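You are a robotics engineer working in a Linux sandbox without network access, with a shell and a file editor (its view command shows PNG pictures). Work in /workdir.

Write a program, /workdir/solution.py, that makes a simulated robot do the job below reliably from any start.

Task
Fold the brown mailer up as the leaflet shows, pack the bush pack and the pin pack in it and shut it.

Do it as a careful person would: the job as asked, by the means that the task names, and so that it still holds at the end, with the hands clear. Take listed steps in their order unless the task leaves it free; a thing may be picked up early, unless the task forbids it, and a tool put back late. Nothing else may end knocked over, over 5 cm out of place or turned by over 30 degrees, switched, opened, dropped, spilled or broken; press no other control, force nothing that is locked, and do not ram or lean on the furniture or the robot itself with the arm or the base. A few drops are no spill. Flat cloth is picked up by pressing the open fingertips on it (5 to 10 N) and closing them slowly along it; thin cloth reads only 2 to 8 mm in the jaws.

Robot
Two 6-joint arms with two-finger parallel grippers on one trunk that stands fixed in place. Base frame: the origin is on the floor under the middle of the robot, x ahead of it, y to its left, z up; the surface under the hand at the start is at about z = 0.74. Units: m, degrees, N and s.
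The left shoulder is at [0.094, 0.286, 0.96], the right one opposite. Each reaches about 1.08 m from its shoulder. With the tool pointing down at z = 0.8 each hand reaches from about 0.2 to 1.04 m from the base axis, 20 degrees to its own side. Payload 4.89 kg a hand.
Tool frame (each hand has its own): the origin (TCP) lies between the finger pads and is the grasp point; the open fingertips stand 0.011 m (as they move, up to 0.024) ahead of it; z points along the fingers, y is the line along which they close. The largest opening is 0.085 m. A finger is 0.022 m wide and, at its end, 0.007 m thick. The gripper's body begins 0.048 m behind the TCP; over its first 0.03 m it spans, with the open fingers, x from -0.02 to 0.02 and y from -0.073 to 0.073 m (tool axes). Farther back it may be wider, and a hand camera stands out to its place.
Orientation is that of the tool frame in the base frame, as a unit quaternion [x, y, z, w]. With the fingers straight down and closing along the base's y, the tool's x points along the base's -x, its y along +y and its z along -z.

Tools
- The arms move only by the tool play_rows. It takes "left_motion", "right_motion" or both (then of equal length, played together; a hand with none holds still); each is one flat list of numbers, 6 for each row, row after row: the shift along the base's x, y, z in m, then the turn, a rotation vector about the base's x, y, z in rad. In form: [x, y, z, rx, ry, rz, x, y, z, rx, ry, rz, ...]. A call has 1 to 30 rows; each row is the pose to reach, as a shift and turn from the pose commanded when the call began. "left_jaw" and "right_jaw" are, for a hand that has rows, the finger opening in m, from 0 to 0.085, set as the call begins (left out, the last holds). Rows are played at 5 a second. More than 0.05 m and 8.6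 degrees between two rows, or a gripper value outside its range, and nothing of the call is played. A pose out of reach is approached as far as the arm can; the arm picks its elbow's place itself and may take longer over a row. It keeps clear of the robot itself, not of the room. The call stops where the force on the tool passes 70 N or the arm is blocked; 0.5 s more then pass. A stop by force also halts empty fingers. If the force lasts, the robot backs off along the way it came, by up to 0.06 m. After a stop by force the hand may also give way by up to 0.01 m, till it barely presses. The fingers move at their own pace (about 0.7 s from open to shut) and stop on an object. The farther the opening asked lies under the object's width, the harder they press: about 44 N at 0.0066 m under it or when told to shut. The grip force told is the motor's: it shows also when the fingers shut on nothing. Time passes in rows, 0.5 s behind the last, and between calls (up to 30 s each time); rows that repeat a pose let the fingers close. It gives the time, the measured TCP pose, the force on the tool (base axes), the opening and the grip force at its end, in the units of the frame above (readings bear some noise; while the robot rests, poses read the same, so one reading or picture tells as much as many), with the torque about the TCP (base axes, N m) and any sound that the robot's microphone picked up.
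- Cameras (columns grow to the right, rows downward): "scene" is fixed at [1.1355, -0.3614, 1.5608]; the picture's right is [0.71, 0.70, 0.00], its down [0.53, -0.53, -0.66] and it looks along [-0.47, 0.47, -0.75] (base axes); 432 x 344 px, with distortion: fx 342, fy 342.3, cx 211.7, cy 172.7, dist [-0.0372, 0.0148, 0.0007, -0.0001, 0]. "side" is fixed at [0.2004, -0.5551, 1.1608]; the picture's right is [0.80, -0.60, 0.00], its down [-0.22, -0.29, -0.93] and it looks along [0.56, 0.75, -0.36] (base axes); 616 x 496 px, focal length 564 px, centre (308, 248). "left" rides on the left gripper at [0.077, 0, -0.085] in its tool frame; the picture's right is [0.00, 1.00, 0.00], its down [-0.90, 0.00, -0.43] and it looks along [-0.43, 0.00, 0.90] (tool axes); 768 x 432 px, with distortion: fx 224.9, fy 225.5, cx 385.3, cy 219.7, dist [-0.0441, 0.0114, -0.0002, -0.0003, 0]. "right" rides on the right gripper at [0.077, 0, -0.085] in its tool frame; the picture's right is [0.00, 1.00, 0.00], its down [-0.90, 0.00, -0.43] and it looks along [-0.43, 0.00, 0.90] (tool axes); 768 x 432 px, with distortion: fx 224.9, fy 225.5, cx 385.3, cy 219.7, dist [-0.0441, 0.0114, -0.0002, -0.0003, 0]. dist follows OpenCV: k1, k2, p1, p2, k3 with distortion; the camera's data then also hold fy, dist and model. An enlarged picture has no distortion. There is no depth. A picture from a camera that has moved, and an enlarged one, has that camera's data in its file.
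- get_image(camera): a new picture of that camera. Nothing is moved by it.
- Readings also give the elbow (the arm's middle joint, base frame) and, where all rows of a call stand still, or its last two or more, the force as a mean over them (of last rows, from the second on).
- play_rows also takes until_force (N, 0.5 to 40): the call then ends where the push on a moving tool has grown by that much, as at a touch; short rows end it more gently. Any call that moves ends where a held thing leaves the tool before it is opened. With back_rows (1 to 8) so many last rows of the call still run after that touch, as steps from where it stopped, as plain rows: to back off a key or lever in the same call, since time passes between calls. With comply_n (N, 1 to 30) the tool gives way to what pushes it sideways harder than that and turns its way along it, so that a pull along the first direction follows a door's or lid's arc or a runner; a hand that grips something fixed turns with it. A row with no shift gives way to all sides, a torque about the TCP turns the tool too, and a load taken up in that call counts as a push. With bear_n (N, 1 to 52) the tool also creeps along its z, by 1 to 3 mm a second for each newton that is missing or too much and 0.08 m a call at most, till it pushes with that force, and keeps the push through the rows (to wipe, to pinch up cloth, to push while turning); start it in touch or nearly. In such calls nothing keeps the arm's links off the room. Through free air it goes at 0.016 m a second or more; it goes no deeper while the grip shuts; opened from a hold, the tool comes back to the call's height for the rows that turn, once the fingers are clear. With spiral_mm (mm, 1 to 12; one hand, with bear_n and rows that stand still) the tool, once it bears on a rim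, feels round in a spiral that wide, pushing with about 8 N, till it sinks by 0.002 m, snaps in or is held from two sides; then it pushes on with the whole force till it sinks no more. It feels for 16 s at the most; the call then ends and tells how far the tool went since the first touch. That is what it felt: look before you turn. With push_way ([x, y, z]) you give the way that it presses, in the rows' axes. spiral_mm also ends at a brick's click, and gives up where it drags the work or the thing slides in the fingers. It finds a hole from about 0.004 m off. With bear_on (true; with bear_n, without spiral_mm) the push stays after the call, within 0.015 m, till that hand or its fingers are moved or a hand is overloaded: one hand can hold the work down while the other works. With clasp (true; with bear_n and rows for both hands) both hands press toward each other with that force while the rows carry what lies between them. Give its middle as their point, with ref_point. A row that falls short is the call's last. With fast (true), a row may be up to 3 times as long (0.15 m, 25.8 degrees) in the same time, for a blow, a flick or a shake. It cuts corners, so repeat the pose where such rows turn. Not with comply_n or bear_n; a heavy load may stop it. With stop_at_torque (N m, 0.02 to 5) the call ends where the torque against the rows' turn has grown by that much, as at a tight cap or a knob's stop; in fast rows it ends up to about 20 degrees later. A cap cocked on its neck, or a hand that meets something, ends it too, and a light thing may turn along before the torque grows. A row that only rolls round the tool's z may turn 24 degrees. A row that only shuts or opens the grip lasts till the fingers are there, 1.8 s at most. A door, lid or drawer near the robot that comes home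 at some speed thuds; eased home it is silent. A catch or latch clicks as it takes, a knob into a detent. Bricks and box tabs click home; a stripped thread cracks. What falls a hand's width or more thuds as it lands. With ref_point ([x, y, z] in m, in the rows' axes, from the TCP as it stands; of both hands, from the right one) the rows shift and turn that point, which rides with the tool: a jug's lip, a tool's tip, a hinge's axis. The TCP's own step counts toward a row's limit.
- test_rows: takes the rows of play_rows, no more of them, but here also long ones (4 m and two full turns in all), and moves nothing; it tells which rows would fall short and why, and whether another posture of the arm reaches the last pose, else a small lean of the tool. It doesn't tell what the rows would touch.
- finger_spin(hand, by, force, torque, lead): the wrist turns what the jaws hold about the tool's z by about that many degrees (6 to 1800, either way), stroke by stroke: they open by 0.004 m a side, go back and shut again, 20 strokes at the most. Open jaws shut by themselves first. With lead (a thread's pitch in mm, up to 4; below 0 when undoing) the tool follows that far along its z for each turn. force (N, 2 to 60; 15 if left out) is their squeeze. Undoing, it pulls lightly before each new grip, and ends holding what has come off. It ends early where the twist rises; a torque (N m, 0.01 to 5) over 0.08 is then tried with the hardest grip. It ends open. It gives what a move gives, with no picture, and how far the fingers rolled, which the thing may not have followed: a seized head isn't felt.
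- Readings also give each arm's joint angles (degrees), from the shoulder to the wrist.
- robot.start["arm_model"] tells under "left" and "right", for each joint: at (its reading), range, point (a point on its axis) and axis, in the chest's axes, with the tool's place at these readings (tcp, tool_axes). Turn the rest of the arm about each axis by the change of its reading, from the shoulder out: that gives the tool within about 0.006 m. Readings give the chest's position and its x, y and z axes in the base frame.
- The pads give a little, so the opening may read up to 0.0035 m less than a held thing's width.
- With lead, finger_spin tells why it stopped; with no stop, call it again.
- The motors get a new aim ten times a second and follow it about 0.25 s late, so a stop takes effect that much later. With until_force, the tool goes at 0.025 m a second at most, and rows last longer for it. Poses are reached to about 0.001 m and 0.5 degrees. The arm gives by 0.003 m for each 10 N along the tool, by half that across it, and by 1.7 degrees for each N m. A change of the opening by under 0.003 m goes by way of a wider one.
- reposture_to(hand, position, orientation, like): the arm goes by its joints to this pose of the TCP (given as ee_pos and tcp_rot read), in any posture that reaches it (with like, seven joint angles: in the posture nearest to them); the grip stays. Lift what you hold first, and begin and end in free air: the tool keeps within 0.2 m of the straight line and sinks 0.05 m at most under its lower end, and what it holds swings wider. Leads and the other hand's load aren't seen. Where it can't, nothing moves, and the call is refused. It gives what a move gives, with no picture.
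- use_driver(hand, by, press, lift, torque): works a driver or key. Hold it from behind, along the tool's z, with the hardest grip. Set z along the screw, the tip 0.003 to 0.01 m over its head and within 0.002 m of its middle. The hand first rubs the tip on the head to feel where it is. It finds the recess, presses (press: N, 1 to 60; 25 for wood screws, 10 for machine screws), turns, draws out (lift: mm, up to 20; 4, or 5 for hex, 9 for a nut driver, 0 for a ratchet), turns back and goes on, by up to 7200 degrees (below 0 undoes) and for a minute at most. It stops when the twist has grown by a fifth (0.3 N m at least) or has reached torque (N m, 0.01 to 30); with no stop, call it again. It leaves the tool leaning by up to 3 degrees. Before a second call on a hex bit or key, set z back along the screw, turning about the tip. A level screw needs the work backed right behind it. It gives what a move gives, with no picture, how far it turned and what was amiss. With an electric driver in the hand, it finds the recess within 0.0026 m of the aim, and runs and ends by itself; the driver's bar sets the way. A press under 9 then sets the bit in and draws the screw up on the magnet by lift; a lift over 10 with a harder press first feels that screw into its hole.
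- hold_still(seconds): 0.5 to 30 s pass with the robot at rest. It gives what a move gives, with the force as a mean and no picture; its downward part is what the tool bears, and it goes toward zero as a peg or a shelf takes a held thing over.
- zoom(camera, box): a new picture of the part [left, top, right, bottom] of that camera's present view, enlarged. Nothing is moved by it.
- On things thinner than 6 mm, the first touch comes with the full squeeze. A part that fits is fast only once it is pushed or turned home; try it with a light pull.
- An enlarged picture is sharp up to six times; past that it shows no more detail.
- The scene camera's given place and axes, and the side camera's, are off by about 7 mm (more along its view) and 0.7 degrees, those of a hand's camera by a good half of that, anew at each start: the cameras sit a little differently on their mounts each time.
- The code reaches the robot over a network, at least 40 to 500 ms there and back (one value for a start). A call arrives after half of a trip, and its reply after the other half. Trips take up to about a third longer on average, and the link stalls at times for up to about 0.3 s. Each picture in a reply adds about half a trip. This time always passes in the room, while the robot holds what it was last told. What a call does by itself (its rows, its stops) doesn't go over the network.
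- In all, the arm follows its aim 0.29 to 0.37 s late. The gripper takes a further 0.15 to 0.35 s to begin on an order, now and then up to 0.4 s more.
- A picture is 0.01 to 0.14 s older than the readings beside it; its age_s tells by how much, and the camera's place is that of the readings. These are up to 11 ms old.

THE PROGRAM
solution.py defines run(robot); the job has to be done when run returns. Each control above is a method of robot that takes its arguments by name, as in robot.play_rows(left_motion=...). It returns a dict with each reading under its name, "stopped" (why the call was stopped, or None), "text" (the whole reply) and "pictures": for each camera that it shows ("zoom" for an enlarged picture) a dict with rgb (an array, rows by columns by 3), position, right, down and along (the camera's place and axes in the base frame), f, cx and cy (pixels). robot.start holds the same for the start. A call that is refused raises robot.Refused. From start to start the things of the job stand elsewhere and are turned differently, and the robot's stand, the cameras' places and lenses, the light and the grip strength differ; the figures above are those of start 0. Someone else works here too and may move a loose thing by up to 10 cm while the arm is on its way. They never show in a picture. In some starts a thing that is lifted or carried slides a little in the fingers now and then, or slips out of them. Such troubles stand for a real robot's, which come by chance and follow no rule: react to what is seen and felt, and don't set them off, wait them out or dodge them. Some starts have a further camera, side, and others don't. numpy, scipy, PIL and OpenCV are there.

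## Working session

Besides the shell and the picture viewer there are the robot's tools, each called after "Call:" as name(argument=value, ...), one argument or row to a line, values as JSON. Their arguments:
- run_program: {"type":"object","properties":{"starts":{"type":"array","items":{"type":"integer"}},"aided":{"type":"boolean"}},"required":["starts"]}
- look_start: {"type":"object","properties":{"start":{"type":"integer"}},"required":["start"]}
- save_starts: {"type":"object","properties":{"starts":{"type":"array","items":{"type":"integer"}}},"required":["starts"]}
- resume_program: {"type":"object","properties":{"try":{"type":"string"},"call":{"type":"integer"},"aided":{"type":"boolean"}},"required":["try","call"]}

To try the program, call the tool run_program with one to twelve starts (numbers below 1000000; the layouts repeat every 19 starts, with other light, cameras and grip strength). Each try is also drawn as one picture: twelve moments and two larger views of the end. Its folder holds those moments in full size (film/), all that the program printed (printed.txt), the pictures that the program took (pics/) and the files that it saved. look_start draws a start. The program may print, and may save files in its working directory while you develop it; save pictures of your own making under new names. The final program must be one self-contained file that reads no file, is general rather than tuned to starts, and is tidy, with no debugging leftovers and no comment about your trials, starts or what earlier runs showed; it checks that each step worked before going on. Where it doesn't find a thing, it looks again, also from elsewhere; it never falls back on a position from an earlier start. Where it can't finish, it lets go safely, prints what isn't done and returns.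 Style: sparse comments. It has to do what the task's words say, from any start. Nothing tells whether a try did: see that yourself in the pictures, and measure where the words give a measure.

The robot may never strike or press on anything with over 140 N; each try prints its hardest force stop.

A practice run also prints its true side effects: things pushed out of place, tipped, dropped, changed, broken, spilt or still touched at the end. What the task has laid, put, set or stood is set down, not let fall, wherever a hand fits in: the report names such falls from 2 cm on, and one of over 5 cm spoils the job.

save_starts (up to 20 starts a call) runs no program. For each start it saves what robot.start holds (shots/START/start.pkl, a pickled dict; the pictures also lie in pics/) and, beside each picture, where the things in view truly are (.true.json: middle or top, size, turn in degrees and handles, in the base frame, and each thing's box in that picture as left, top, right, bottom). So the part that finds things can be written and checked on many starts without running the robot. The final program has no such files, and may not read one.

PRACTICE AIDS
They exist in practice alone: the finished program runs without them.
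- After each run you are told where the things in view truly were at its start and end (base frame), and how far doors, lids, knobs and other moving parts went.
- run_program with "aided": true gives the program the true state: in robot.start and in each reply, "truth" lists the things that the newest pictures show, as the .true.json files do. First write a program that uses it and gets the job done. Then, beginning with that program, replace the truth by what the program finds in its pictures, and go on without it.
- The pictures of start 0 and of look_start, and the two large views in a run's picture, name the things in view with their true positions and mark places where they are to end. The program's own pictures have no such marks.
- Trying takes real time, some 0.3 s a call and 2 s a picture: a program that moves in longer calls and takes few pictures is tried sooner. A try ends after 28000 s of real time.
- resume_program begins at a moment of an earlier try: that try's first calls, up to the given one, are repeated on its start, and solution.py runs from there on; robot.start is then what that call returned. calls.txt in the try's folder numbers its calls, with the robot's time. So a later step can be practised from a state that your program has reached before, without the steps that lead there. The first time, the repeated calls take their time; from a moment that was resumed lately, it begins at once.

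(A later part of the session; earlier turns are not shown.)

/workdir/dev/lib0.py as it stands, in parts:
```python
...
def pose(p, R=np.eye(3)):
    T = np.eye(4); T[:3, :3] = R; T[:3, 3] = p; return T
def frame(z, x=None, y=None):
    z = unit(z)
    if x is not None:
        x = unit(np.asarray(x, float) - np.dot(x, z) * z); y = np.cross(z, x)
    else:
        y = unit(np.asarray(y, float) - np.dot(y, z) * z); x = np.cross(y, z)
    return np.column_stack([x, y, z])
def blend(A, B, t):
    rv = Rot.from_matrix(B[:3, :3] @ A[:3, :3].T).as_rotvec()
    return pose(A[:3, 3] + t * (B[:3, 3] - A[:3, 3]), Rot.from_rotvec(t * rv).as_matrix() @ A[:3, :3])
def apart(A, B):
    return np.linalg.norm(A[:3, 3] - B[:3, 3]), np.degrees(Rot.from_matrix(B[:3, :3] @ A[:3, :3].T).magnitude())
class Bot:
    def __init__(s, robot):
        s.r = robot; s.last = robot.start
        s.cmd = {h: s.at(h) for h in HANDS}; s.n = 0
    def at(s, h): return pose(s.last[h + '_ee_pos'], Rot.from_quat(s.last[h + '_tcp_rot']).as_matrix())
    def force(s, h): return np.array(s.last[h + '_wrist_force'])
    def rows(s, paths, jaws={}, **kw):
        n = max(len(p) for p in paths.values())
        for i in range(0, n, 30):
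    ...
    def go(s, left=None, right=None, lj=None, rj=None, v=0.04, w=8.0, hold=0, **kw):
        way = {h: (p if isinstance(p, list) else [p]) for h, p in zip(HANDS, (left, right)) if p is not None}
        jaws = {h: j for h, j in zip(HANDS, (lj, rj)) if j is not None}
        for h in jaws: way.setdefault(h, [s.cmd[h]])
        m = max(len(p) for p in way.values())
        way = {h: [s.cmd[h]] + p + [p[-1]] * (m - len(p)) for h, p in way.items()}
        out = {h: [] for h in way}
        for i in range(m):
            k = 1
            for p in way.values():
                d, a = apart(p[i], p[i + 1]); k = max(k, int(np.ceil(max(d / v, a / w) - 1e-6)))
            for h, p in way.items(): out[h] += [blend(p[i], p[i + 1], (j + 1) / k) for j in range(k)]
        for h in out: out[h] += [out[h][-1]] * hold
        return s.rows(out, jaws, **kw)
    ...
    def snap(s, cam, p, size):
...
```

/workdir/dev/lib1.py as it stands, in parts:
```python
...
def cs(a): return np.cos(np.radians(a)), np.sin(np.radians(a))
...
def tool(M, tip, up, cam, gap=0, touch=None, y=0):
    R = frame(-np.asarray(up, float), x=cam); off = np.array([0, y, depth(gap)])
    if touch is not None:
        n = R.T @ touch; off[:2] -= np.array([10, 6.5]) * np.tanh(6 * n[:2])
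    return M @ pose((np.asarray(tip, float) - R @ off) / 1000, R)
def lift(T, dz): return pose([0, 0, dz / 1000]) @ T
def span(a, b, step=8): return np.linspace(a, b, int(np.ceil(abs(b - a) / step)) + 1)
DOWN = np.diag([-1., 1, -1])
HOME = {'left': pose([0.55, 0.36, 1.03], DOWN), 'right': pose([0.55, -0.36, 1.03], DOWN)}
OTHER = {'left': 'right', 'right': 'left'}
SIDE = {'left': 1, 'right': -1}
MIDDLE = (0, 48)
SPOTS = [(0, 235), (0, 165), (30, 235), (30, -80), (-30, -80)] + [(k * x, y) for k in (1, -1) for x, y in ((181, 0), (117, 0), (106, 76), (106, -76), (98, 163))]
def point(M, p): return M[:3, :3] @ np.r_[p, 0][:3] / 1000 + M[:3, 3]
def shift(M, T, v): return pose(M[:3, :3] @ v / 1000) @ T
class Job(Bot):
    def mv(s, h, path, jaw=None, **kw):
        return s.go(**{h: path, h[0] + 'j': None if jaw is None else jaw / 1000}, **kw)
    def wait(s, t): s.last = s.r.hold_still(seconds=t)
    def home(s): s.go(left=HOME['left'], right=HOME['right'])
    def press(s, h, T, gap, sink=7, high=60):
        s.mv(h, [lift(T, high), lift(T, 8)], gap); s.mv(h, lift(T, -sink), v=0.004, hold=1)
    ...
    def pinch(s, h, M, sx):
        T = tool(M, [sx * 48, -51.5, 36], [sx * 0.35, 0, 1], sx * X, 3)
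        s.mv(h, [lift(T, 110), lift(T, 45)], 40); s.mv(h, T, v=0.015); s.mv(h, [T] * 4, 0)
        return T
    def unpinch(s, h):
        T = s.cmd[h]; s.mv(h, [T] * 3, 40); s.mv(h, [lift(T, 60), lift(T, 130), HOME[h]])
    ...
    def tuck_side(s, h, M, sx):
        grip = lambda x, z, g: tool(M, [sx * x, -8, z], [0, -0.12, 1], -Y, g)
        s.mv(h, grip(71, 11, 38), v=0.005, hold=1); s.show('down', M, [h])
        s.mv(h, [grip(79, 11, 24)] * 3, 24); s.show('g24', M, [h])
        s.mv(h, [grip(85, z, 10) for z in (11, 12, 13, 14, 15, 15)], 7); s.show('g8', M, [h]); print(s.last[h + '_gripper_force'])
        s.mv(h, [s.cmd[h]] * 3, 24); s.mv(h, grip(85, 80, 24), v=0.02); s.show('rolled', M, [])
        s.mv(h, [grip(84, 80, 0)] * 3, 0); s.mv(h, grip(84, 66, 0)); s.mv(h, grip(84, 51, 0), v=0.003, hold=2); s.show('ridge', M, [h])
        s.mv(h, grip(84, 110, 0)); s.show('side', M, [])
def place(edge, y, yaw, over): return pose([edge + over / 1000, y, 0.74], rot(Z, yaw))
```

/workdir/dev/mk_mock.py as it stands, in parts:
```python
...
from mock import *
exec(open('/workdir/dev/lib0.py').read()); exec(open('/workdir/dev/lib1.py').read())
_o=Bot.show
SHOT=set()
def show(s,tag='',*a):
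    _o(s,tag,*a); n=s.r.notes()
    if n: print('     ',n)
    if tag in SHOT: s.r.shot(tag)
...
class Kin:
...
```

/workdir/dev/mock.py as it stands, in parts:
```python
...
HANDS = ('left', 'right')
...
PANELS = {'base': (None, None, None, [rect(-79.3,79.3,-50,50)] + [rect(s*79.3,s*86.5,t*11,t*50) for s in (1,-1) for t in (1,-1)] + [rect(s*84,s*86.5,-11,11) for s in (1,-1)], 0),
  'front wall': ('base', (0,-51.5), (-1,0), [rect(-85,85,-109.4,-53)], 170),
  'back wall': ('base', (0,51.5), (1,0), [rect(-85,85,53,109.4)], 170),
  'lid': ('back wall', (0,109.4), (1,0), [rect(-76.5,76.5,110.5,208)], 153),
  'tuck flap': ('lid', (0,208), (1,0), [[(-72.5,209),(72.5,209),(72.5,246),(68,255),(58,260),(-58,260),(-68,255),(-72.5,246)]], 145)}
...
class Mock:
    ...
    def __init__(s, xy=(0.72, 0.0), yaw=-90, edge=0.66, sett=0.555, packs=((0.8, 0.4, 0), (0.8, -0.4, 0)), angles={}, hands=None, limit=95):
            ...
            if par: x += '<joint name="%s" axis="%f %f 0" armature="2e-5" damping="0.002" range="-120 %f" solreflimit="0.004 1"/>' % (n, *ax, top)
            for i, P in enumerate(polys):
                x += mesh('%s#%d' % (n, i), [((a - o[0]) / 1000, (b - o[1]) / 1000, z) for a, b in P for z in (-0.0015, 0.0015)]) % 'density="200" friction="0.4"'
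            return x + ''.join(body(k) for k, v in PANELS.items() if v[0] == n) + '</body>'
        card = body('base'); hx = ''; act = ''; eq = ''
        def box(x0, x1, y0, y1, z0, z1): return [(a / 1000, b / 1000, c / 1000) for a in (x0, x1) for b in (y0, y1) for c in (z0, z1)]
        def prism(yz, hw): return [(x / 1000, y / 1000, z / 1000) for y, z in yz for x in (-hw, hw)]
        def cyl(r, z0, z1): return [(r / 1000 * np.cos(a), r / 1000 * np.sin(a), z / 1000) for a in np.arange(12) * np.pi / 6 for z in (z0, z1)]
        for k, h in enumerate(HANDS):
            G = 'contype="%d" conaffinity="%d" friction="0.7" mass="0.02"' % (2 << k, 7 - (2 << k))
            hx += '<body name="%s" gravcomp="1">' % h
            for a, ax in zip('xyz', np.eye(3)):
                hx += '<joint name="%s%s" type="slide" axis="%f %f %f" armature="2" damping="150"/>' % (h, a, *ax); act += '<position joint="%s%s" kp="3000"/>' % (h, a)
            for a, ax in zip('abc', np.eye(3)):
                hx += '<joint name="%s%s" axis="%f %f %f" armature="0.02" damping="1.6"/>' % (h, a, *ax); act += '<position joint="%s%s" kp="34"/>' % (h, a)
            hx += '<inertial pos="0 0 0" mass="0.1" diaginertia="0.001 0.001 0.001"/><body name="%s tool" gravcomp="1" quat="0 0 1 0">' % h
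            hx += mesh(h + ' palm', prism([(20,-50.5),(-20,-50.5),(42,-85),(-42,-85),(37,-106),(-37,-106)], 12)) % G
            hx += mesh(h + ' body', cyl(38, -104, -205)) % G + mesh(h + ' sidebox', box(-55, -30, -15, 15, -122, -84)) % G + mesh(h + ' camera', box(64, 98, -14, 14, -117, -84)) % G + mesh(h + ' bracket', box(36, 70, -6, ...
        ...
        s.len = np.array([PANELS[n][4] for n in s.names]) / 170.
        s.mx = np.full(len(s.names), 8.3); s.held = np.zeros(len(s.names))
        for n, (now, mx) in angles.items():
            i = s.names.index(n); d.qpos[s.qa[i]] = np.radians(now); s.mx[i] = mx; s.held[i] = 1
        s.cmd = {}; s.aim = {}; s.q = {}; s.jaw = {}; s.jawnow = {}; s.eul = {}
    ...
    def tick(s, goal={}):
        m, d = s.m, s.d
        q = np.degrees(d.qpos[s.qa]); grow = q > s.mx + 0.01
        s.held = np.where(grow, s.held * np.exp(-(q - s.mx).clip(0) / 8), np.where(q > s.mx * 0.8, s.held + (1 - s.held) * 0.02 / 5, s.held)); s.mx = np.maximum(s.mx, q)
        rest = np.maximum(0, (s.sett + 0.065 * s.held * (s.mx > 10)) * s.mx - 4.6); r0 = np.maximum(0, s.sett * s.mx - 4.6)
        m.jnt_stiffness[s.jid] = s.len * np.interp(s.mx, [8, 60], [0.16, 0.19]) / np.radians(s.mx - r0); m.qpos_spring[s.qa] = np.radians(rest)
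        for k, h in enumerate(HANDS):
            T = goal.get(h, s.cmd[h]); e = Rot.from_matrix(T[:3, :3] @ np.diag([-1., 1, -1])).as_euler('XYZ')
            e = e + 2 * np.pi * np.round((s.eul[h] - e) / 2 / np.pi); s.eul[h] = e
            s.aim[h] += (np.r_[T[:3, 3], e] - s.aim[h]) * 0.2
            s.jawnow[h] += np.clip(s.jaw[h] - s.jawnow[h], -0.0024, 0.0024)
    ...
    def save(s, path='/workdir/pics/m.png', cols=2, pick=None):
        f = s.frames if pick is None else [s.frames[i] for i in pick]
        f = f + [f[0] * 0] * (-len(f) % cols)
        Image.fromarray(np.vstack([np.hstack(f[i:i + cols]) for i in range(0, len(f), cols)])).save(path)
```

Call:
resume_program(
  try="021_start8",
  call=90,
  aided=true,
)

```text
start 8: the program ran to its end; ended at 377 s after 38 calls; force stops 0; side effects: spares box front is still touched; picture: runs/022_start8/film.png
truly, at the start (base frame, m): brown mailer middle [0.758, 0.027, 0.741], turned -96.0 degrees; bush pack middle [0.817, 0.412, 0.748], turned -3.0 degrees; brown mailer inside top [0.762, 0.026, 0.743], turned -96.0 degrees; pin pack middle [0.767, -0.313, 0.748], turned -168.0 degrees; brown mailer left inner wall middle [0.776, 0.207, 0.741], turned to -0.0 degrees (shut 90.0, open 0.0); brown mailer left wall top middle [0.773, 0.176, 0.741], turned to -0.0 degrees (shut 90.0, open 0.0); brown mailer left front ear middle [0.69, 0.142, 0.741], turned to -0.0 degrees (shut 90.0, open 0.0); brown mailer right inner wall middle [0.739, -0.154, 0.741], turned to -0.0 degrees (shut 90.0, open 0.0); brown mailer left outer wall middle [0.77, 0.143, 0.741], turned to -0.0 degrees (shut 90.0, open 0.0); brown mailer right front ear middle [0.668, -0.072, 0.741], turned to -0.0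 degrees (shut 90.0, open 0.0); brown mailer right wall top middle [0.743, -0.122, 0.741], turned to -0.0 degrees (shut 90.0, open 0.0); brown mailer right outer wall middle [0.746, -0.09, 0.741], turned to -0.0 degrees (shut 90.0, open 0.0); brown mailer left back ear middle [0.848, 0.125, 0.741], turned to 0.0 degrees (shut 90.0, open 0.0); brown mailer front wall middle [0.678, 0.035, 0.741], turned to 0.0 degrees (shut 90.0, open 0.0); brown mailer right back ear middle [0.826, -0.088, 0.741], turned to 0.0 degrees (shut 90.0, open 0.0); brown mailer left lid wing middle [0.927, 0.108, 0.741], turned to 0.0 degrees (shut 90.0, open 0.0)
truly, at the end (base frame, m): brown mailer middle [0.667, 0.001, 0.742], turned -90.0 degrees; bush pack middle [0.817, 0.412, 0.748], turned -3.0 degrees; brown mailer inside top [0.671, 0.001, 0.743], turned -90.0 degrees; pin pack middle [0.767, -0.313, 0.748], turned -168.0 degrees; brown mailer left front ear middle [0.638, 0.086, 0.77], turned to 89.4 degrees (shut 90.0, open 0.0); brown mailer left wall top middle [0.667, 0.086, 0.8], turned to 94.5 degrees (shut 90.0, open 0.0); brown mailer front wall middle [0.615, 0.001, 0.771], turned to 90.0 degrees (shut 90.0, open 0.0); brown mailer left inner wall middle [0.667, 0.083, 0.771], turned to 84.8 degrees (shut 90.0, open 0.0); brown mailer left outer wall middle [0.667, 0.09, 0.771], turned to 89.5 degrees (shut 90.0, open 0.0); brown mailer right lid wing middle [0.722, -0.097, 0.85], turned to 0.1 degrees (shut 90.0, open 0.0); brown mailer right wall top middle [0.667, -0.084, 0.799], turned to 94.2 degrees (shut 90.0, open 0.0); brown mailer left back ear middle [0.696, 0.087, 0.77], turned to 89.4 degrees (shut 90.0, open 0.0); brown mailer right inner wall middle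 [0.667, -0.08, 0.771], turned to 85.1 degrees (shut 90.0, open 0.0); brown mailer right outer wall middle [0.667, -0.087, 0.771], turned to 89.5 degrees (shut 90.0, open 0.0); brown mailer right front ear middle [0.638, -0.084, 0.769], turned to 89.4 degrees (shut 90.0, open 0.0); brown mailer right back ear middle [0.696, -0.084, 0.769], turned to 89.4 degrees (shut 90.0, open 0.0)
truly, parts that move: brown mailer left inner wall turns from 90 (shut) to 0 (open) degrees: -0 at the start, -0 to 108.7 on the way, 84.8 at the end; brown mailer left wall top turns from 90 (shut) to 0 (open) degrees: -0 at the start, -0 to 99.2 on the way, 94.5 at the end; brown mailer left front ear turns from 90 (shut) to 0 (open) degrees: -0 at the start, -46.2 to 154.7 on the way, 89.4 at the end; brown mailer right inner wall turns from 90 (shut) to 0 (open) degrees: -0 at the start, -0 to 109 on the way, 85.1 at the end; brown mailer left outer wall turns from 90 (shut) to 0 (open) degrees: -0 at the start, -1.3 to 90.4 on the way, 89.5 at the end; brown mailer right front ear turns from 90 (shut) to 0 (open) degrees: -0 at the start, -46.2 to 158.8 on the way, 89.4 at the end; brown mailer right wall top turns from 90 (shut) to 0 (open) degrees: -0 at the start, -0.1 to 99 on the way, 94.2 at the end; brown mailer right outer wall turns from 90 (shut) to 0 (open) degrees: -0 at the start, -0 to 90.4 on the way, 89.5 at the end
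6,0.5,-2.6 g9.3
14.0
[rolled] 297s bw=90 fw=90 lbe=90 lfe=90 liw=100 llw=2 low=90 lwt=79 l=-2 rfe=93 box[0.668, 0.001, 0.742] -90.0 t0
[ridge] 302s bw=90 fw=90 lbe=90 lfe=90 liw=85 llw=2 low=90 lwt=95 l=-2 rfe=93 |l p-82.4,-10.7,84.6 F-1.2,-6.7,23.4 heard: click
[side] 303s bw=90 fw=90 lbe=89 lfe=89 liw=85 llw=2 low=90 lwt=95 l=-2 rfe=93 tf=1 box[0.667, 0.001, 0.742] -90.0 t0
[swap] 316s bw=90 fw=90 lbe=89 lfe=89 liw=85 llw=2 low=90 lwt=95 l=-2 rfe=93 tf=1
[swung] 332s bw=90 fw=90 lbe=89 lfe=89 liw=85 low=90 lwt=95 rbe=154 rfe=93 box[0.668, 0.001, 0.742] -89.0 t0 |r p76.6,20.9,28.4 F-0.6,-1.1,-0.3
[let] 336s fw=90 lbe=89 lfe=89 liw=85 low=90 lwt=95 rbe=90 rfe=93 box[0.667, 0.001, 0.742] -90.0 t0
[under] 339s bw=90 fw=90 lbe=89 lfe=89 liw=85 llw=2 low=90 lwt=95 l=-2 |r p212.1,-57.5,-22.1 F-0.7,0.9,-0.2
[upright] 344s fw=90 lbe=89 lfe=89 liw=85 low=90 lwt=95 rbe=90 rfe=93 riw=5 row=81 rwt=6 box[0.667, 0.002, 0.742] -90.0 t0 |r p120.7,-24.0,117.9 F0.5,-0.4,0.0
[over] 349s fw=90 lfe=89 liw=85 low=90 lwt=95 l=-3 rbe=90 rfe=93 riw=12 row=90 rwt=80 box[0.667, 0.001, 0.742] -90.0 t0 |r p53.6,-7.0,83.5 F1.5,0.8,0.8
[rest] 351s bw=90 fw=90 lbe=89 lfe=89 liw=85 llw=2 low=90 lwt=95 rfe=93 riw=2 row=48 rwt=39
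[fork] 354s fw=90 lbe=89 lfe=89 liw=85 low=90 lwt=95 rbe=90 rfe=93 riw=2 row=65 rwt=41 |r p141.5,-10.2,55.5 F-0.5,1.0,0.8 g38.2
[upright] 357s fw=90 lbe=89 lfe=89 liw=85 low=90 lwt=95 rbe=90 rfe=93 riw=3 row=90 rwt=52 box[0.667, 0.002, 0.742] -90.0 t0 |r p94.6,-9.9,79.9 F0.8,-0.2,0.9 g38.2
[turned] 360s fw=90 lbe=89 lfe=89 liw=85 low=90 lwt=95 rbe=90 rfe=93 riw=9 row=90 rwt=99 box[0.667, 0.001, 0.742] -90.0 t0 |r p73.3,-10.9,73.6 F0.3,0.1,0.8 g38.2
[down] 363s bw=90 fw=90 lbe=89 lfe=89 liw=85 low=90 lwt=95 rbe=90 rfe=92 riw=53 row=90 rwt=99 |r p73.8,-10.3,34.5 F-0.8,-0.2,1.7 g38.2
left the tool
[g24] 366s bw=90 fw=90 lbe=89 lfe=89 liw=85 low=90 lwt=95 rbe=89 rfe=89 riw=72 row=89 rwt=91 box[0.666, -0.001, 0.742] -90.0 t0 |r p79.3,-10.9,35.2 F-5.1,-0.3,1.2 g24.9
[g8] 368s fw=90 lbe=89 lfe=89 liw=85 low=90 lwt=94 rbe=90 rfe=90 riw=109 row=90 rwt=71 box[0.667, 0.0, 0.743] -90.0 t0 |r p85.4,-10.2,38.1 F-3.5,-0.3,-0.4 g9.0
7.6
[rolled] 371s fw=90 lbe=89 lfe=89 liw=85 low=90 lwt=94 rbe=90 rfe=90 riw=101 row=90 rwt=78 box[0.667, 0.001, 0.742] -90.0 t0
[ridge] 376s fw=90 lbe=89 lfe=89 liw=85 low=90 lwt=94 rbe=90 rfe=90 riw=85 row=90 rwt=94 |r p85.5,-9.9,85.1 F0.2,-5.5,22.9 heard: click
[side] 377s fw=90 lbe=89 lfe=89 liw=85 low=90 lwt=94 rbe=89 rfe=89 riw=85 row=90 rwt=94
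```

```bash
cd /workdir; python3 - <<'EOF'
s=open('dev/mock.py').read()
a=s.index("        q = np.degrees(d.qpos[s.qa]); grow"); b=s.index("        for k, h in enumerate(HANDS):\n            T = goal.get")
s=s[:a]+'''        q = np.degrees(d.qpos[s.qa]); s.mx = np.maximum(s.mx, abs(q)); R = 0.42 * s.mx + 4.6 + 8.65
        s.c = np.where(s.lock, 90, np.clip(s.c, q - R, q + R)); k = np.where(s.lock, 3, s.len * np.interp(s.mx, [8, 140], [0.13, 0.18]) / np.radians(R))
        m.jnt_stiffness[s.jid] = k; m.qpos_spring[s.qa] = np.radians(s.c); m.dof_frictionloss[m.jnt_dofadr[s.jid]] = 0.02 * s.len
'''+s[b:]
s=s.replace("s.held = np.zeros(len(s.names))","s.c = np.zeros(len(s.names)); s.lock = np.zeros(len(s.names), bool)")
s=s.replace("s.mx[i] = mx; s.held[i] = 1","s.mx[i] = mx; s.c[i] = now - 8; s.lock[i] = mx == 90")
open('dev/mock.py','w').write(s)
s=open('dev/lib1.py').read()
s=s.replace("s.mv(h, grip(84, 51, 0), v=0.003, hold=2)","s.mv(h, grip(84, 53.5, 0), v=0.003, hold=2)")
b=s.index("def place(")
s=s[:b]+'''    def wing(s, h, M, sx):
        up = [sx, 0, 0.75]; front = np.sign(frame(-np.array(up), x=Z)[:, 1] @ -Y)
        def arc(a):
            c, n = cs(a); out = np.array([sx * n, c, 0])
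            return tool(M, np.array([sx * (77 + 38 * c), 52.5 - 38 * n, 112]) + 1.5 * out, up, Z, 50, touch=out, y=25 * front)
        jaws = lambda x, y, gap: tool(M, [sx * x, y, 106], up, Z, gap)
        start = shift(M, arc(-20), [sx * 50, 0, 20])
        s.mv(h, [lift(start, 90), start, arc(-20)], 50)
        s.mv(h, [arc(a) for a in span(-20, 90)] + [jaws(48, 40, 50)], v=0.012, hold=1); s.show('swung', M, [h])
        s.mv(h, [jaws(48, 47, 14)] * 4, 14); s.wait(3); s.show('folded', M, [h])
        s.mv(h, [jaws(48, 40, 50)] * 4, 50); s.mv(h, [jaws(90, 40, 50)], v=0.008)
        s.mv(h, [jaws(150, 40, 50), lift(jaws(170, 40, 50), 100)]); s.show('wing', M, [])
    def steady(s, h, M, sx):
        s.press(h, tool(M, [sx * 91, -5, 61], [sx * 0.45, 0, 1], sx * X, 60), 60, high=100); s.show('steady', M, [h])
    def tuck_flap(s, h, M, sx):
        def fork(lid, flap, gap=6, out=0):
            u = along(lid + flap)
            return tool(M, crease(lid) + [sx * 15, 0, 0] + (18 + out) * u, u, sx * X, gap)
        s.mv(h, [fork(0, 0, 50, 90), fork(0, 0, 50)], 50); s.mv(h, [fork(0, 0)] * 3, 6); s.show('forked', M, [h])
        s.mv(h, [fork(-55 * t, 55 * t) for t in np.linspace(0, 1, 12)] + [fork(-55, a) for a in span(55, 105, 5)], hold=10); s.show('bent', M, [h])
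        s.mv(h, [fork(-55 + 27 * t, 105 - 52 * t) for t in np.linspace(0, 1, 12)], hold=1); s.show('eased', M, [h])
        s.mv(h, [fork(-28, 53, 30)] * 3, 30); s.mv(h, fork(-28, 53, 30, 90)); s.show('flap', M, [])
    def lid_forward(s, h, M, sx):
        def at(a, x=55): return tool(M, crease(a, 85) + [sx * x, 0, 0] + 1.5 * along(a - 90), [sx, 0, 0.7], -Y, touch=along(a - 90))
        s.mv(h, [lift(at(-50, 130), 100), at(-50, 130), at(-50)], 0)
        s.mv(h, [at(a) for a in span(-50, 30, 6)], hold=1); s.show('forward', M, [h])
        s.mv(h, [at(a) for a in span(30, -12, 4)] + [at(-12, 130), lift(at(-12, 130), 120)]); s.show('let', M, [])
    def shut(s, h, M, sx, rest=5):
        def push(flap, gap=50):
            out = along(rest + flap - 90); lean = max(rest, 0)
            return tool(M, crease(rest) + 38 * along(rest + flap) + 1.5 * out - gap / 2 * along(lean + 90) + [sx * 5, 0, 0], along(lean), sx * X, gap)
        def straddle(lid, flap, lean, gap=34):
            e, t, j = -along(lid)[1:], along(lid + flap)[1:], along(lean + 90)[1:]
            corner = crease(lid) + 1.5 * (along(lid - 90) + along(lid + flap - 90)) / (1 + cs(flap)[0])
            r = np.linalg.solve(np.column_stack([-e, t]), gap * j)[0]
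            return tool(M, corner - r * along(lid) + gap / 2 * along(lean + 90) + [sx * 5, 0, 0], along(lean), sx * X, gap)
        s.mv(h, [lift(push(25), 60), push(25)], 50)
        s.mv(h, [push(a) for a in span(25, 110, 6)], hold=1); s.show('pushed', M, [h])
        s.mv(h, [straddle(rest, 116, max(rest, 0))] * 4, 34); s.show('straddled', M, [h])
        s.mv(h, [straddle(a, 116, np.interp(a, [rest, 62], [max(rest, 0), 35])) for a in span(rest, 62, 3)], hold=1); s.show('entered', M, [h])
        s.mv(h, [straddle(*np.array([62, 116, 35]) + t * np.array([10, -16, -35])) for t in np.linspace(0, 1, 11)], hold=1); s.show('inside', M, [h])
        top = lambda y, z, gap: tool(M, [sx * 5, y, z], Z, sx * X, gap)
        s.mv(h, [top(-45, 82, 60)] * 3, 60); s.mv(h, top(-45, 60, 60), v=0.004, hold=1); s.show('down', M, [h])
        s.mv(h, top(-45, 85, 60), v=0.01); s.show('let', M, [])
        s.mv(h, [top(-35, 85, 0)] * 4, 0); s.mv(h, top(-35, 56, 0), v=0.004, hold=10); s.show('pressed', M, [h])
        s.mv(h, top(-35, 70, 0), v=0.003); s.mv(h, top(-35, 150, 0)); s.show('shut', M, [])
def along(a): return np.array([0, -cs(a)[1], cs(a)[0]])
def crease(lid, r=99.4): return np.array([0, 51.5, 59.6]) + r * along(lid)
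'''+s[b:]
open('dev/lib1.py','w').write(s)
EOF
cat > dev/e13.py <<'EOF'
def lidjob(b, edge):
    M = place(edge, 0, -90, 19); G = np.linalg.inv(M) @ b.cmd['left']
    M = place(edge, 0.03, -90, 80); b.mv('left', M @ G, v=0.015, hold=1); b.show('moved', M, [])
    b.wing('right', M, 1)
    b.unpinch('left'); b.steady('right', M, 1)
    b.wing('left', M, -1)
    b.tuck_flap('left', M, -1)
    b.lid_forward('left', M, -1)
    b.shut('left', M, -1)
    b.mv('right', lift(b.cmd['right'], 80)); b.home(); b.wait(5); b.show('end', M, [])
    return M
def run(robot):
    b = Job(robot); M = lidjob(b, 0.65)
    b.snap('scene', M[:3,3]+[0,0,0.05], 0.25)
EOF
cat > dev/t5.py <<'EOF'
exec(open('/workdir/dev/mk_mock.py').read())
A={n:(90,90) for n in PANELS if any(k in n for k in ('wall','ear'))}
exec(open('/workdir/dev/e13.py').read())
if len(sys.argv)>1 and sys.argv[1]=='k':
    Bot.show=kinshow
    for edge in (0.5,0.55,0.6,0.65,0.7,0.72):
        r=Kin(edge); b=Job(r); b.pinch('left',place(edge,0,-90,19),-1); lidjob(b,edge); print(edge,r.log)
else:
    SHOT|=set(sys.argv[1:])
    r=Mock(xy=(0.669,0),yaw=-90,edge=0.65,packs=((0.9,0.5,0),(0.9,-0.5,0)),angles=A)
    b=Job(r); b.pinch('left',place(0.65,0,-90,19),-1); lidjob(b,0.65); r.save()
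EOF
python3 dev/t5.py k; python3 dev/t5.py folded bent pushed entered inside shut | sed -E 's/ (bw|fw|lbe|lfe|liw|low|lwt|rbe|rfe|riw|row|rwt)=(89|90|91)//g' | cut -c1-170
```

```text
0.5 []
0.55 []
0.6 []
0.65 ['forked:!lim3-left']
0.7 ['forked:!REACH-left,!lim1-left,!lim3-left,!lim4-left,!low-left', 'bent:!REACH-left,!lim1-left,!lim3-left,!lim4-left,!low-left', 'eased:!REACH-left,!lim4-left', 'flap:!REACH-left,!lim4-left', 'forward:!REACH-left,!lim1-left,!lim3-left,!lim4-left,!lim6-left,!low-left', 'let:!REACH-left,!lim1-left,!lim3-left,!lim4-left,!lim6-left,!low-left', 'pushed:!REACH-left,!lim3-left,!lim4-left', 'straddled:!REACH-left,!lim3-left,!lim4-left', 'entered:!REACH-left,!lim3-left,!lim4-left', 'inside:!REACH-left,!lim3-left,!lim4-left,!low-left', 'down:!REACH-left,!low-left', 'let:!REACH-left,!low-left', 'pressed:!REACH-left,!low-left', 'shut:!REACH-left,!low-left', 'end:!REACH-left,!lim3-left,!lim4-left,!lim6-left,!low-left']
0.72 ['forked:!REACH-left,!lim1-left,!lim3-left,!lim4-left,!low-left,!sing-left', 'bent:!REACH-left,!lim1-left,!lim3-left,!lim4-left,!low-left,!sing-left', 'eased:!REACH-left,!lim3-left,!lim4-left,!low-left', 'flap:!REACH-left,!lim3-left,!lim4-left,!low-left', 'forward:!REACH-left,!lim1-left,!lim3-left,!lim4-left,!lim6-left,!low-left', 'let:!REACH-left,!lim1-left,!lim3-left,!lim4-left,!lim6-left,!low-left', 'pushed:!REACH-left,!lim1-left,!lim3-left,!lim4-left,!low-left', 'straddled:!REACH-left,!lim1-left,!lim3-left,!lim4-left,!low-left', 'entered:!REACH-left,!lim1-left,!lim3-left,!lim4-left,!low-left', 'inside:!REACH-left,!lim3-left,!lim4-left,!low-left', 'down:!REACH-left,!low-left', 'let:!REACH-left,!low-left', 'pressed:!REACH-left,!low-left', 'shut:!REACH-left,!low-left', 'end:!REACH-left,!lim3-left,!lim4-left,!lim6-left,!low-left']
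[moved] 9s l=-1 box[0.73, 0.03, 0.742] -90.0 t0
      L.pad>fw:9
[swung] 18s bw=88 l=-5 rlw=102 box[0.731, 0.028, 0.752] -90.0 t6 |r p65.0,39.6,118.6 F0.7,-0.7,0.2 g50.5
      L.pad>fw:14 R.back>rlw:3 R.pad>rlw:7 R.pad>l:5
[folded] 22s bw=85 fw=87 rlw=102 tf=1 box[0.732, 0.027, 0.756] -90.0 t7 |r p66.5,45.4,120.0 F-2.6,-3.7,-0.9 g49.5
      L.pad>fw:17 R.pad>l:43 R.pad>rlw:49
[wing] 27s l=-1 rlw=53 tf=1 box[0.73, 0.029, 0.759] -90.0 t7
      L.pad>fw:23 R.pad>l:43 R.pad>rlw:47
[steady] 40s l=17 rlw=53 rwt=92 tf=1 box[0.715, 0.02, 0.746] -79.0 t5 |r p104.1,-13.4,152.4 F3.3,-3.2,16.1 g60.3 FORCE STOP right
      L.pad>fw:1 R.pad>rlw:76
[swung] 49s llw=-3 l=15 rlw=104 tf=1 box[0.731, -0.01, 0.742] -68.0 t0 |l p-68.1,39.4,119.1 F-10.0,-1.9,1.6 g49.9
      R.pad>rlw:17 L.back>llw:3 L.heel>llw:4 L.coupler>llw:8 R.coupler>tf:6
[folded] 54s llw=3 l=3 rlw=65 tf=1 box[0.726, -0.011, 0.742] -63.0 t0 |l p-67.4,47.0,120.6 F-0.0,-0.0,0.0 g14.0
      R.coupler>tf:6 R.pad>rlw:2 L.coupler>llw:8
[wing] 59s llw=3 l=3 rlw=65 tf=1 box[0.725, -0.012, 0.742] -63.0 t0
      L.back>llw:1
[forked] 66s llw=2 l=12 rlw=65 tf=70 box[0.734, -0.017, 0.765] -63.0 t28 |l p-15.4,51.4,202.2 F-1.2,-0.4,2.8 g6.0
      L.pad>tf:13 !lim3-left
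[bent] 74s llw=2 l=1 rlw=64 tf=26 box[0.762, -0.028, 0.793] -61.0 t90 |l p-15.0,100.6,143.8 F-0.0,0.0,0.0 g6.0
      L.pad>tf:2
[eased] 77s llw=2 l=1 rlw=64 tf=26 |l p-15.0,80.3,185.6 F-0.0,0.0,0.0 g6.0
[flap] 80s llw=2 l=1 rlw=64 tf=26
[forward] 88s llw=2 l=1 rlw=64 tf=26 |l p-71.0,20.3,153.0 F-0.0,0.0,0.0
[let] 93s llw=2 l=1 rlw=64 tf=26
[pushed] 101s llw=2 l=1 rlw=64 tf=26 |l p-5.0,30.8,167.0 F-0.0,0.0,0.0 g50.0
[straddled] 102s llw=2 l=1 rlw=64 tf=26 |l p-5.0,26.6,166.2 F-0.0,0.0,0.0 g34.0
[entered] 107s llw=2 rlw=64 tf=26 box[0.762, -0.027, 0.793] -62.0 t90 |l p-4.5,-38.4,109.0 F1.6,-0.7,15.6 g34.9
      L.pad>fw:12 L.pad>b:19
[inside] 110s llw=2 l=-1 rlw=64 tf=26 box[0.762, -0.028, 0.793] -61.0 t90 |l p-3.7,-29.8,124.4 F5.4,-2.5,58.4 g34.9
      L.pad>b:36 L.pad>fw:23
[down] 113s llw=2 l=-1 rlw=64 tf=26 box[0.742, -0.036, 0.793] -76.0 t89 |l p-3.0,-45.5,121.2 F1.2,0.2,10.9 g60.4 FORCE STOP left
      L.pad>b:37 L.pad>fw:22
[let] 113s llw=2 l=-1 rlw=64 tf=26 box[0.74, -0.036, 0.793] -77.0 t89
      L.pad>b:5
[pressed] 119s llw=1 l=1 rlw=64 tf=25 box[0.733, -0.038, 0.793] -81.0 t90 |l p-3.4,-35.6,96.7 F0.0,0.0,0.0
      L.pad>b:4 L.pad>fw:1
[shut] 122s llw=1 l=1 rlw=64 tf=25
[end] 131s llw=1 l=1 rlw=64 tf=25
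```

```bash
cd /workdir; python3 - <<'EOF'
s=open('dev/lib1.py').read()
a=s.index("    def wing("); b=s.index("    def steady(")
s=s[:a]+'''    def wing(s, h, M, sx):
        up = [sx, 0, 0.75]; front = np.sign(frame(-np.array(up), x=Z)[:, 1] @ -Y)
        def arc(a):
            c, n = cs(a); out = np.array([sx * n, c, 0]); r = np.interp(a, [50, 90], [40, 33])
            return tool(M, np.array([sx * (77 + r * c), 52.5 - r * n, 112]) + 1.5 * out, up, Z, 40, touch=out, y=20 * front)
        jaws = lambda x, y, gap: tool(M, [sx * x, y, 106], up, Z, gap)
        start = shift(M, arc(-20), [sx * 50, 0, 20])
        s.mv(h, [lift(start, 90), start, arc(-20)], 40)
        s.mv(h, [arc(a) for a in span(-20, 90)] + [jaws(55, 42, 40)], v=0.012, hold=1); s.show('swung', M, [h])
        s.mv(h, [jaws(55, 48, 12)] * 4, 12); s.wait(3); s.show('folded', M, [h])
        s.mv(h, [jaws(55, 42, 40)] * 4, 40); s.mv(h, [jaws(95, 42, 40)], v=0.008)
        s.mv(h, [jaws(150, 42, 40), lift(jaws(170, 42, 40), 100)]); s.show('wing', M, [])
'''+s[b:]
s=s.replace("s.mv(h, [fork(0, 0, 50, 90), fork(0, 0, 50)], 50); s.mv(h, [fork(0, 0)] * 3, 6)","T = shift(M, fork(0, 20, 50), [0, 12, 0]); s.mv(h, [lift(T, 70), T], 50); s.mv(h, [fork(-5, 20)] * 3, 6)")
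s=s.replace("[fork(-55 * t, 55 * t) for t in np.linspace(0, 1, 12)] + [fork(-55, a) for a in span(55, 105, 5)]","[fork(-5 - 50 * t, 20 + 85 * t) for t in np.linspace(0, 1, 20)]")
s=s.replace("fork(-28, 53, 30, 90)","fork(-28, 53, 30, 60)")
open('dev/lib1.py','w').write(s)
EOF
sed -i 's/place(edge, 0.03, -90, 80)/place(edge, 0.08, -90, 72)/' dev/e13.py
python3 dev/t5.py k | cut -c1-300; python3 dev/t5.py folded bent pushed entered inside shut | sed -E 's/ (bw|fw|lbe|lfe|liw|low|lwt|rbe|rfe|riw|row|rwt)=(89|90|91)//g' | cut -c1-150
```

```text
0.5 ['forked:!REACH-left,!lim6-left', 'bent:!REACH-left,!lim6-left', 'eased:!REACH-left,!lim6-left', 'flap:!REACH-left,!lim6-left', 'forward:!REACH-left,!lim4-left,!lim6-left', 'let:!REACH-left,!lim4-left', 'pushed:!REACH-left,!lim4-left', 'straddled:!REACH-left,!lim4-left', 'entered:!REACH-left,!li
0.55 ['forked:!REACH-left,!lim6-left', 'bent:!REACH-left,!lim6-left', 'eased:!REACH-left,!lim6-left', 'flap:!REACH-left,!lim6-left', 'forward:!REACH-left,!lim4-left,!lim6-left,!sing-left', 'let:!REACH-left,!lim4-left', 'pushed:!REACH-left,!lim1-left,!lim3-left,!lim6-left,!low-left', 'straddled:!REAC
0.6 ['forked:!REACH-left,!lim6-left', 'bent:!REACH-left,!lim6-left', 'eased:!REACH-left,!lim6-left', 'flap:!REACH-left,!lim6-left', 'forward:!REACH-left,!lim1-left,!lim3-left,!lim6-left,!low-left,!sing-left', 'let:!REACH-left,!lim1-left,!lim3-left,!lim6-left,!low-left,!sing-left', 'pushed:!REACH-lef
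0.65 ['forked:!REACH-left,!lim6-left', 'bent:!REACH-left,!lim6-left', 'eased:!REACH-left,!lim6-left', 'flap:!REACH-left,!lim6-left', 'forward:!REACH-left,!lim6-left']
0.7 ['forked:!REACH-left,!lim6-left', 'bent:!REACH-left,!lim6-left', 'eased:!REACH-left,!lim6-left', 'flap:!REACH-left,!lim6-left', 'forward:!REACH-left,!lim1-left,!lim3-left,!lim6-left,!low-left,!sing-left']
0.72 ['forked:!REACH-left,!lim6-left', 'bent:!REACH-left,!lim6-left', 'eased:!REACH-left,!lim6-left', 'flap:!REACH-left,!lim6-left', 'forward:!REACH-left,!lim1-left,!lim3-left,!lim6-left,!low-left,!sing-left']
[moved] 9s l=-1 box[0.722, 0.08, 0.742] -90.0 t0
      L.pad>fw:9
[swung] 18s l=-2 rlw=117 box[0.723, 0.079, 0.752] -90.0 t7 |r p73.7,41.8,119.7 F2.8,0.2,0.9 g40.1
      L.pad>fw:20 R.back>rlw:3 R.pad>rlw:5
[folded] 22s l=1 rlw=147 box[0.722, 0.079, 0.753] -90.0 t7 |r p74.6,47.9,120.7 F0.5,0.0,0.6 g12.7
      L.pad>fw:12 R.pad>rlw:6 R.pad>l:5
[wing] 27s rlw=82 box[0.722, 0.08, 0.758] -90.0 t11
      L.pad>fw:25 R.pad>l:4 R.pad>rlw:7
[steady] 40s rlw=82 box[0.724, 0.08, 0.742] -89.0 t0 |r p98.9,-5.0,76.8 F0.3,0.0,16.6 g60.5
      L.pad>fw:2 R.pad>rwt:7
[swung] 49s llw=130 l=-1 rlw=82 box[0.724, 0.08, 0.743] -89.0 t1 |l p-73.8,41.9,119.5 F-2.4,-0.2,0.1 g40.1
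      R.pad>rwt:12 L.back>llw:2 L.pad>llw:7
[folded] 53s llw=160 rlw=82 box[0.724, 0.081, 0.743] -89.0 t1 |l p-74.5,48.0,120.2 F-0.3,0.0,-1.0 g12.5
      L.pad>llw:5 R.pad>rwt:5 L.pad>l:6
[wing] 58s llw=88 rlw=82 tf=1 box[0.725, 0.081, 0.742] -90.0 t0
      L.pad>l:2 L.pad>llw:5 R.pad>rwt:5 L.link>l:2
[forked] 65s llw=88 rlw=82 tf=10 |l p-14.9,49.0,199.1 F0.4,-0.8,-1.1 g6.5
      R.pad>rwt:5 L.pad>tf:4 !REACH-left !lim6-left
[bent] 72s llw=88 l=-44 rlw=82 tf=94 |l p-15.0,101.5,146.4 F0.0,2.6,7.8 g6.0
      L.pad>tf:4 R.pad>rwt:4 L.link>tf:0 L.pad>l:6 !REACH-left !lim6-left
[eased] 75s llw=88 l=-20 rlw=82 tf=43 box[0.726, 0.082, 0.743] -90.0 t1 |l p-15.0,80.1,185.4 F-0.1,-0.5,-0.8 g6.1
      L.pad>l:3 L.pad>tf:6 R.pad>rwt:4 L.link>tf:1 !REACH-left !lim6-left
[flap] 77s llw=88 l=-17 rlw=82 tf=43 box[0.726, 0.082, 0.742] -90.0 t0
      L.pad>tf:1 R.pad>rwt:3 !REACH-left !lim6-left
[forward] 86s llw=88 l=-11 rlw=82 tf=42 box[0.672, 0.095, 0.746] -58.0 t3 |l p-71.0,20.3,153.0 F-0.0,0.0,0.0
      R.pad>rwt:12 L.pad>l:3 L.link>l:2 !REACH-left !lim1-left !lim3-left !lim4-left !lim6-left !low-left !sing-left
[let] 90s llw=88 l=-10 rlw=82 tf=42 box[0.706, 0.091, 0.743] -78.0 t1
      R.pad>rwt:11 L.pad>l:0 !REACH-left !lim3-left !lim4-left !lim6-left !low-left
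[pushed] 98s llw=88 l=-13 rlw=82 tf=47 box[0.706, 0.091, 0.742] -78.0 t0 |l p-7.5,31.7,173.9 F-7.6,2.7,20.7 g50.9
      R.pad>rwt:12 L.pad>tf:8 L.pad>l:17 !REACH-left !lim3-left !lim4-left
[straddled] 100s bw=92 llw=88 l=-6 rlw=82 tf=43 box[0.707, 0.091, 0.742] -78.0 t0 |l p-6.6,27.4,178.1 F-4.7,2.5,35.5 g35.1
      L.pad>l:35 L.pad>tf:10 R.pad>rwt:12 L.link>tf:1 !REACH-left !lim4-left
[entered] 105s llw=88 l=69 rlw=88 tf=-8 box[0.712, 0.096, 0.749] -83.0 t9 |l p-5.0,-38.8,106.1 F0.1,-1.8,6.9 g34.5
      L.pad>l:53 L.link>tf:8 L.pad>tf:13 R.pad>rwt:14 R.pad>row:14 L.palm>tf:13 !REACH-left !lim3-left !lim4-left
[inside] 108s llw=88 l=74 rlw=88 tf=-63 box[0.729, 0.095, 0.742] -90.0 t1 |l p-5.1,-29.4,106.3 F-0.5,-1.7,4.1 g34.1
      L.pad>l:8 L.link>tf:5 L.pad>fw:1 !REACH-left !lim3-left !lim4-left
[down] 111s llw=88 l=88 rlw=87 tf=-45 box[0.732, 0.095, 0.742] -90.0 t0 |l p-5.0,-45.5,80.1 F0.0,-1.6,3.6 g60.2
      L.pad>l:3 L.link>tf:4 L.pad>tf:1 !REACH-left !lim4-left
[let] 112s llw=88 l=71 rlw=88 tf=-20 box[0.733, 0.095, 0.742] -90.0 t0
      L.pad>l:2 L.pad>tf:2 !REACH-left !lim4-left
[pressed] 118s llw=88 l=92 rlw=87 tf=-93 box[0.735, 0.095, 0.742] -90.0 t0 |l p-4.8,-35.4,83.5 F0.5,-0.4,10.4 g2.7
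      L.pad>tf:8 L.pad>l:2 L.heel>tf:4 L.pad>fw:4 !REACH-left !lim3-left !lim4-left
[shut] 121s llw=88 l=38 rlw=87 tf=-37 box[0.695, 0.096, 0.748] -90.0 t0
      L.pad>fw:2 L.pad>tf:10 !REACH-left !lim3-left !lim4-left
[end] 130s llw=88 l=34 rlw=86 tf=-37 box[0.534, 0.371, 0.86] 0.0 t4
      L.pad>tf:11 !REACH-left !lim3-left !lim4-left !lim6-left
```

```bash
cd /workdir; python3 - <<'EOF'
s=open('dev/lib0.py').read()
s=s.replace("class Bot:",'''DOWN = np.diag([-1., 1, -1])
def lean_roll(T):
    axis = np.cross(-np.eye(3)[2], T[:3, 2]); lean = axis / max(np.linalg.norm(axis), 1e-9) * np.arccos(np.clip(-T[2, 2], -1, 1))
    R = Rot.from_rotvec(-lean).as_matrix() @ T[:3, :3] @ DOWN
    return np.r_[T[:3, 3], lean[:2], np.arctan2(R[1, 0], R[0, 0])]
def between(A, B, t):
    p = (1 - t) * lean_roll(A) + t * lean_roll(B)
    return pose(p[:3], (Rot.from_rotvec([p[3], p[4], 0]) * Rot.from_rotvec([0, 0, p[5]])).as_matrix() @ DOWN)
class Bot:''')
s=s.replace("d, a = apart(p[i], p[i + 1]); k = max(k, int(np.ceil(max(d / v, a / w) - 1e-6)))","q = [between(p[i], p[i + 1], t) for t in np.linspace(0, 1, 7)]; d, a = 6 * np.max([apart(A, B) for A, B in zip(q, q[1:])], 0)\n                k = max(k, int(np.ceil(max(d / v, a / w) - 1e-6)))")
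s=s.replace("out[h] += [blend(p[i]","out[h] += [between(p[i]")
open('dev/lib0.py','w').write(s)
EOF
sed -i 's/b=Job(r); b.pinch(.left.,place(0.65,0,-90,19),-1); lidjob(b,0.65); r.save()/b=Job(r); b.pinch("left",place(0.65,0,-90,19),-1); lidjob(b,0.65); r.save()/' dev/t5.py
python3 dev/t5.py k | cut -c1-300
cat > dev/t6.py <<'EOF'
exec(open('/workdir/dev/mk_mock.py').read())
A={n:(90,90) for n in PANELS if any(k in n for k in ('wall','ear'))}
A.update({'left lid wing':(92,160),'right lid wing':(92,160),'lid':(-12,50),'tuck flap':(50,100)})
SHOT|=set(sys.argv[1:])
r=Mock(xy=(0.722,0.08),yaw=-90,edge=0.65,packs=((0.9,0.5,0),(0.9,-0.5,0)),angles=A)
b=Job(r); M=place(0.65,0.08,-90,72); b.steady('right',M,1); b.lid_forward('left',M,-1); b.shut('left',M,-1); r.save()
EOF
python3 dev/t6.py steady forward pushed entered inside shut | sed -E 's/ (bw|fw|lbe|lfe|liw|low|lwt|rbe|rfe|riw|row|rwt)=(89|90|91)//g' | cut -c1-150
```

```text
0.5 []
0.55 []
0.6 []
0.65 []
0.7 []
0.72 []
[steady] 6s llw=92 l=-18 rlw=92 tf=49 box[0.722, 0.08, 0.742] -90.0 t0 |r p98.8,-5.2,76.6 F0.2,-0.5,16.3 g60.5
      R.pad>rwt:4
[forward] 13s llw=92 l=-8 rlw=92 tf=43 box[0.654, 0.091, 0.749] -49.0 t4 |l p-71.0,20.3,153.0 F-0.0,0.0,0.0
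      R.pad>rwt:13 L.pad>l:3
[let] 17s llw=92 l=-9 rlw=92 tf=43 box[-0.48, -0.008, -65.757] -36.0 t20
      R.pad>rwt:12
[pushed] 25s llw=92 l=-9 rlw=92 tf=43 box[-2.766, -0.207, -668.508] 147.0 t127 |l p-5.0,30.8,167.0 F-0.0,0.0,0.0 g50.0
[straddled] 26s llw=92 l=-9 rlw=92 tf=43 box[-3.191, -0.245, -851.517] -21.0 t64 |l p-5.0,26.6,166.2 F-0.0,0.0,0.0 g34.0
[entered] 31s llw=92 l=-9 rlw=92 tf=43 box[-4.614, -0.411, -1602.83] -168.0 t143 |l p-5.0,-38.2,103.8 F-0.0,0.0,0.0 g34.0
[inside] 34s llw=92 l=-9 rlw=92 tf=43 box[-5.604, -0.49, -2199.889] 69.0 t90 |l p-5.0,-28.8,104.9 F-0.0,0.0,0.0 g34.0
[down] 38s llw=92 l=-9 rlw=92 tf=43 box[-6.529, -0.591, -2963.024] 144.0 t160 |l p-5.0,-45.0,78.9 F-0.0,0.0,0.0 g60.0
[let] 39s llw=92 l=-9 rlw=92 tf=43 box[-6.931, -0.582, -3284.888] -4.0 t66
[pressed] 45s llw=92 l=-9 rlw=92 tf=43 box[-8.552, -0.797, -4922.446] 117.0 t106 |l p-5.0,-35.0,80.0 F-0.0,0.0,0.0
[shut] 48s llw=92 l=-9 rlw=92 tf=43 box[-9.395, -0.828, -5831.111] 179.0 t126
```

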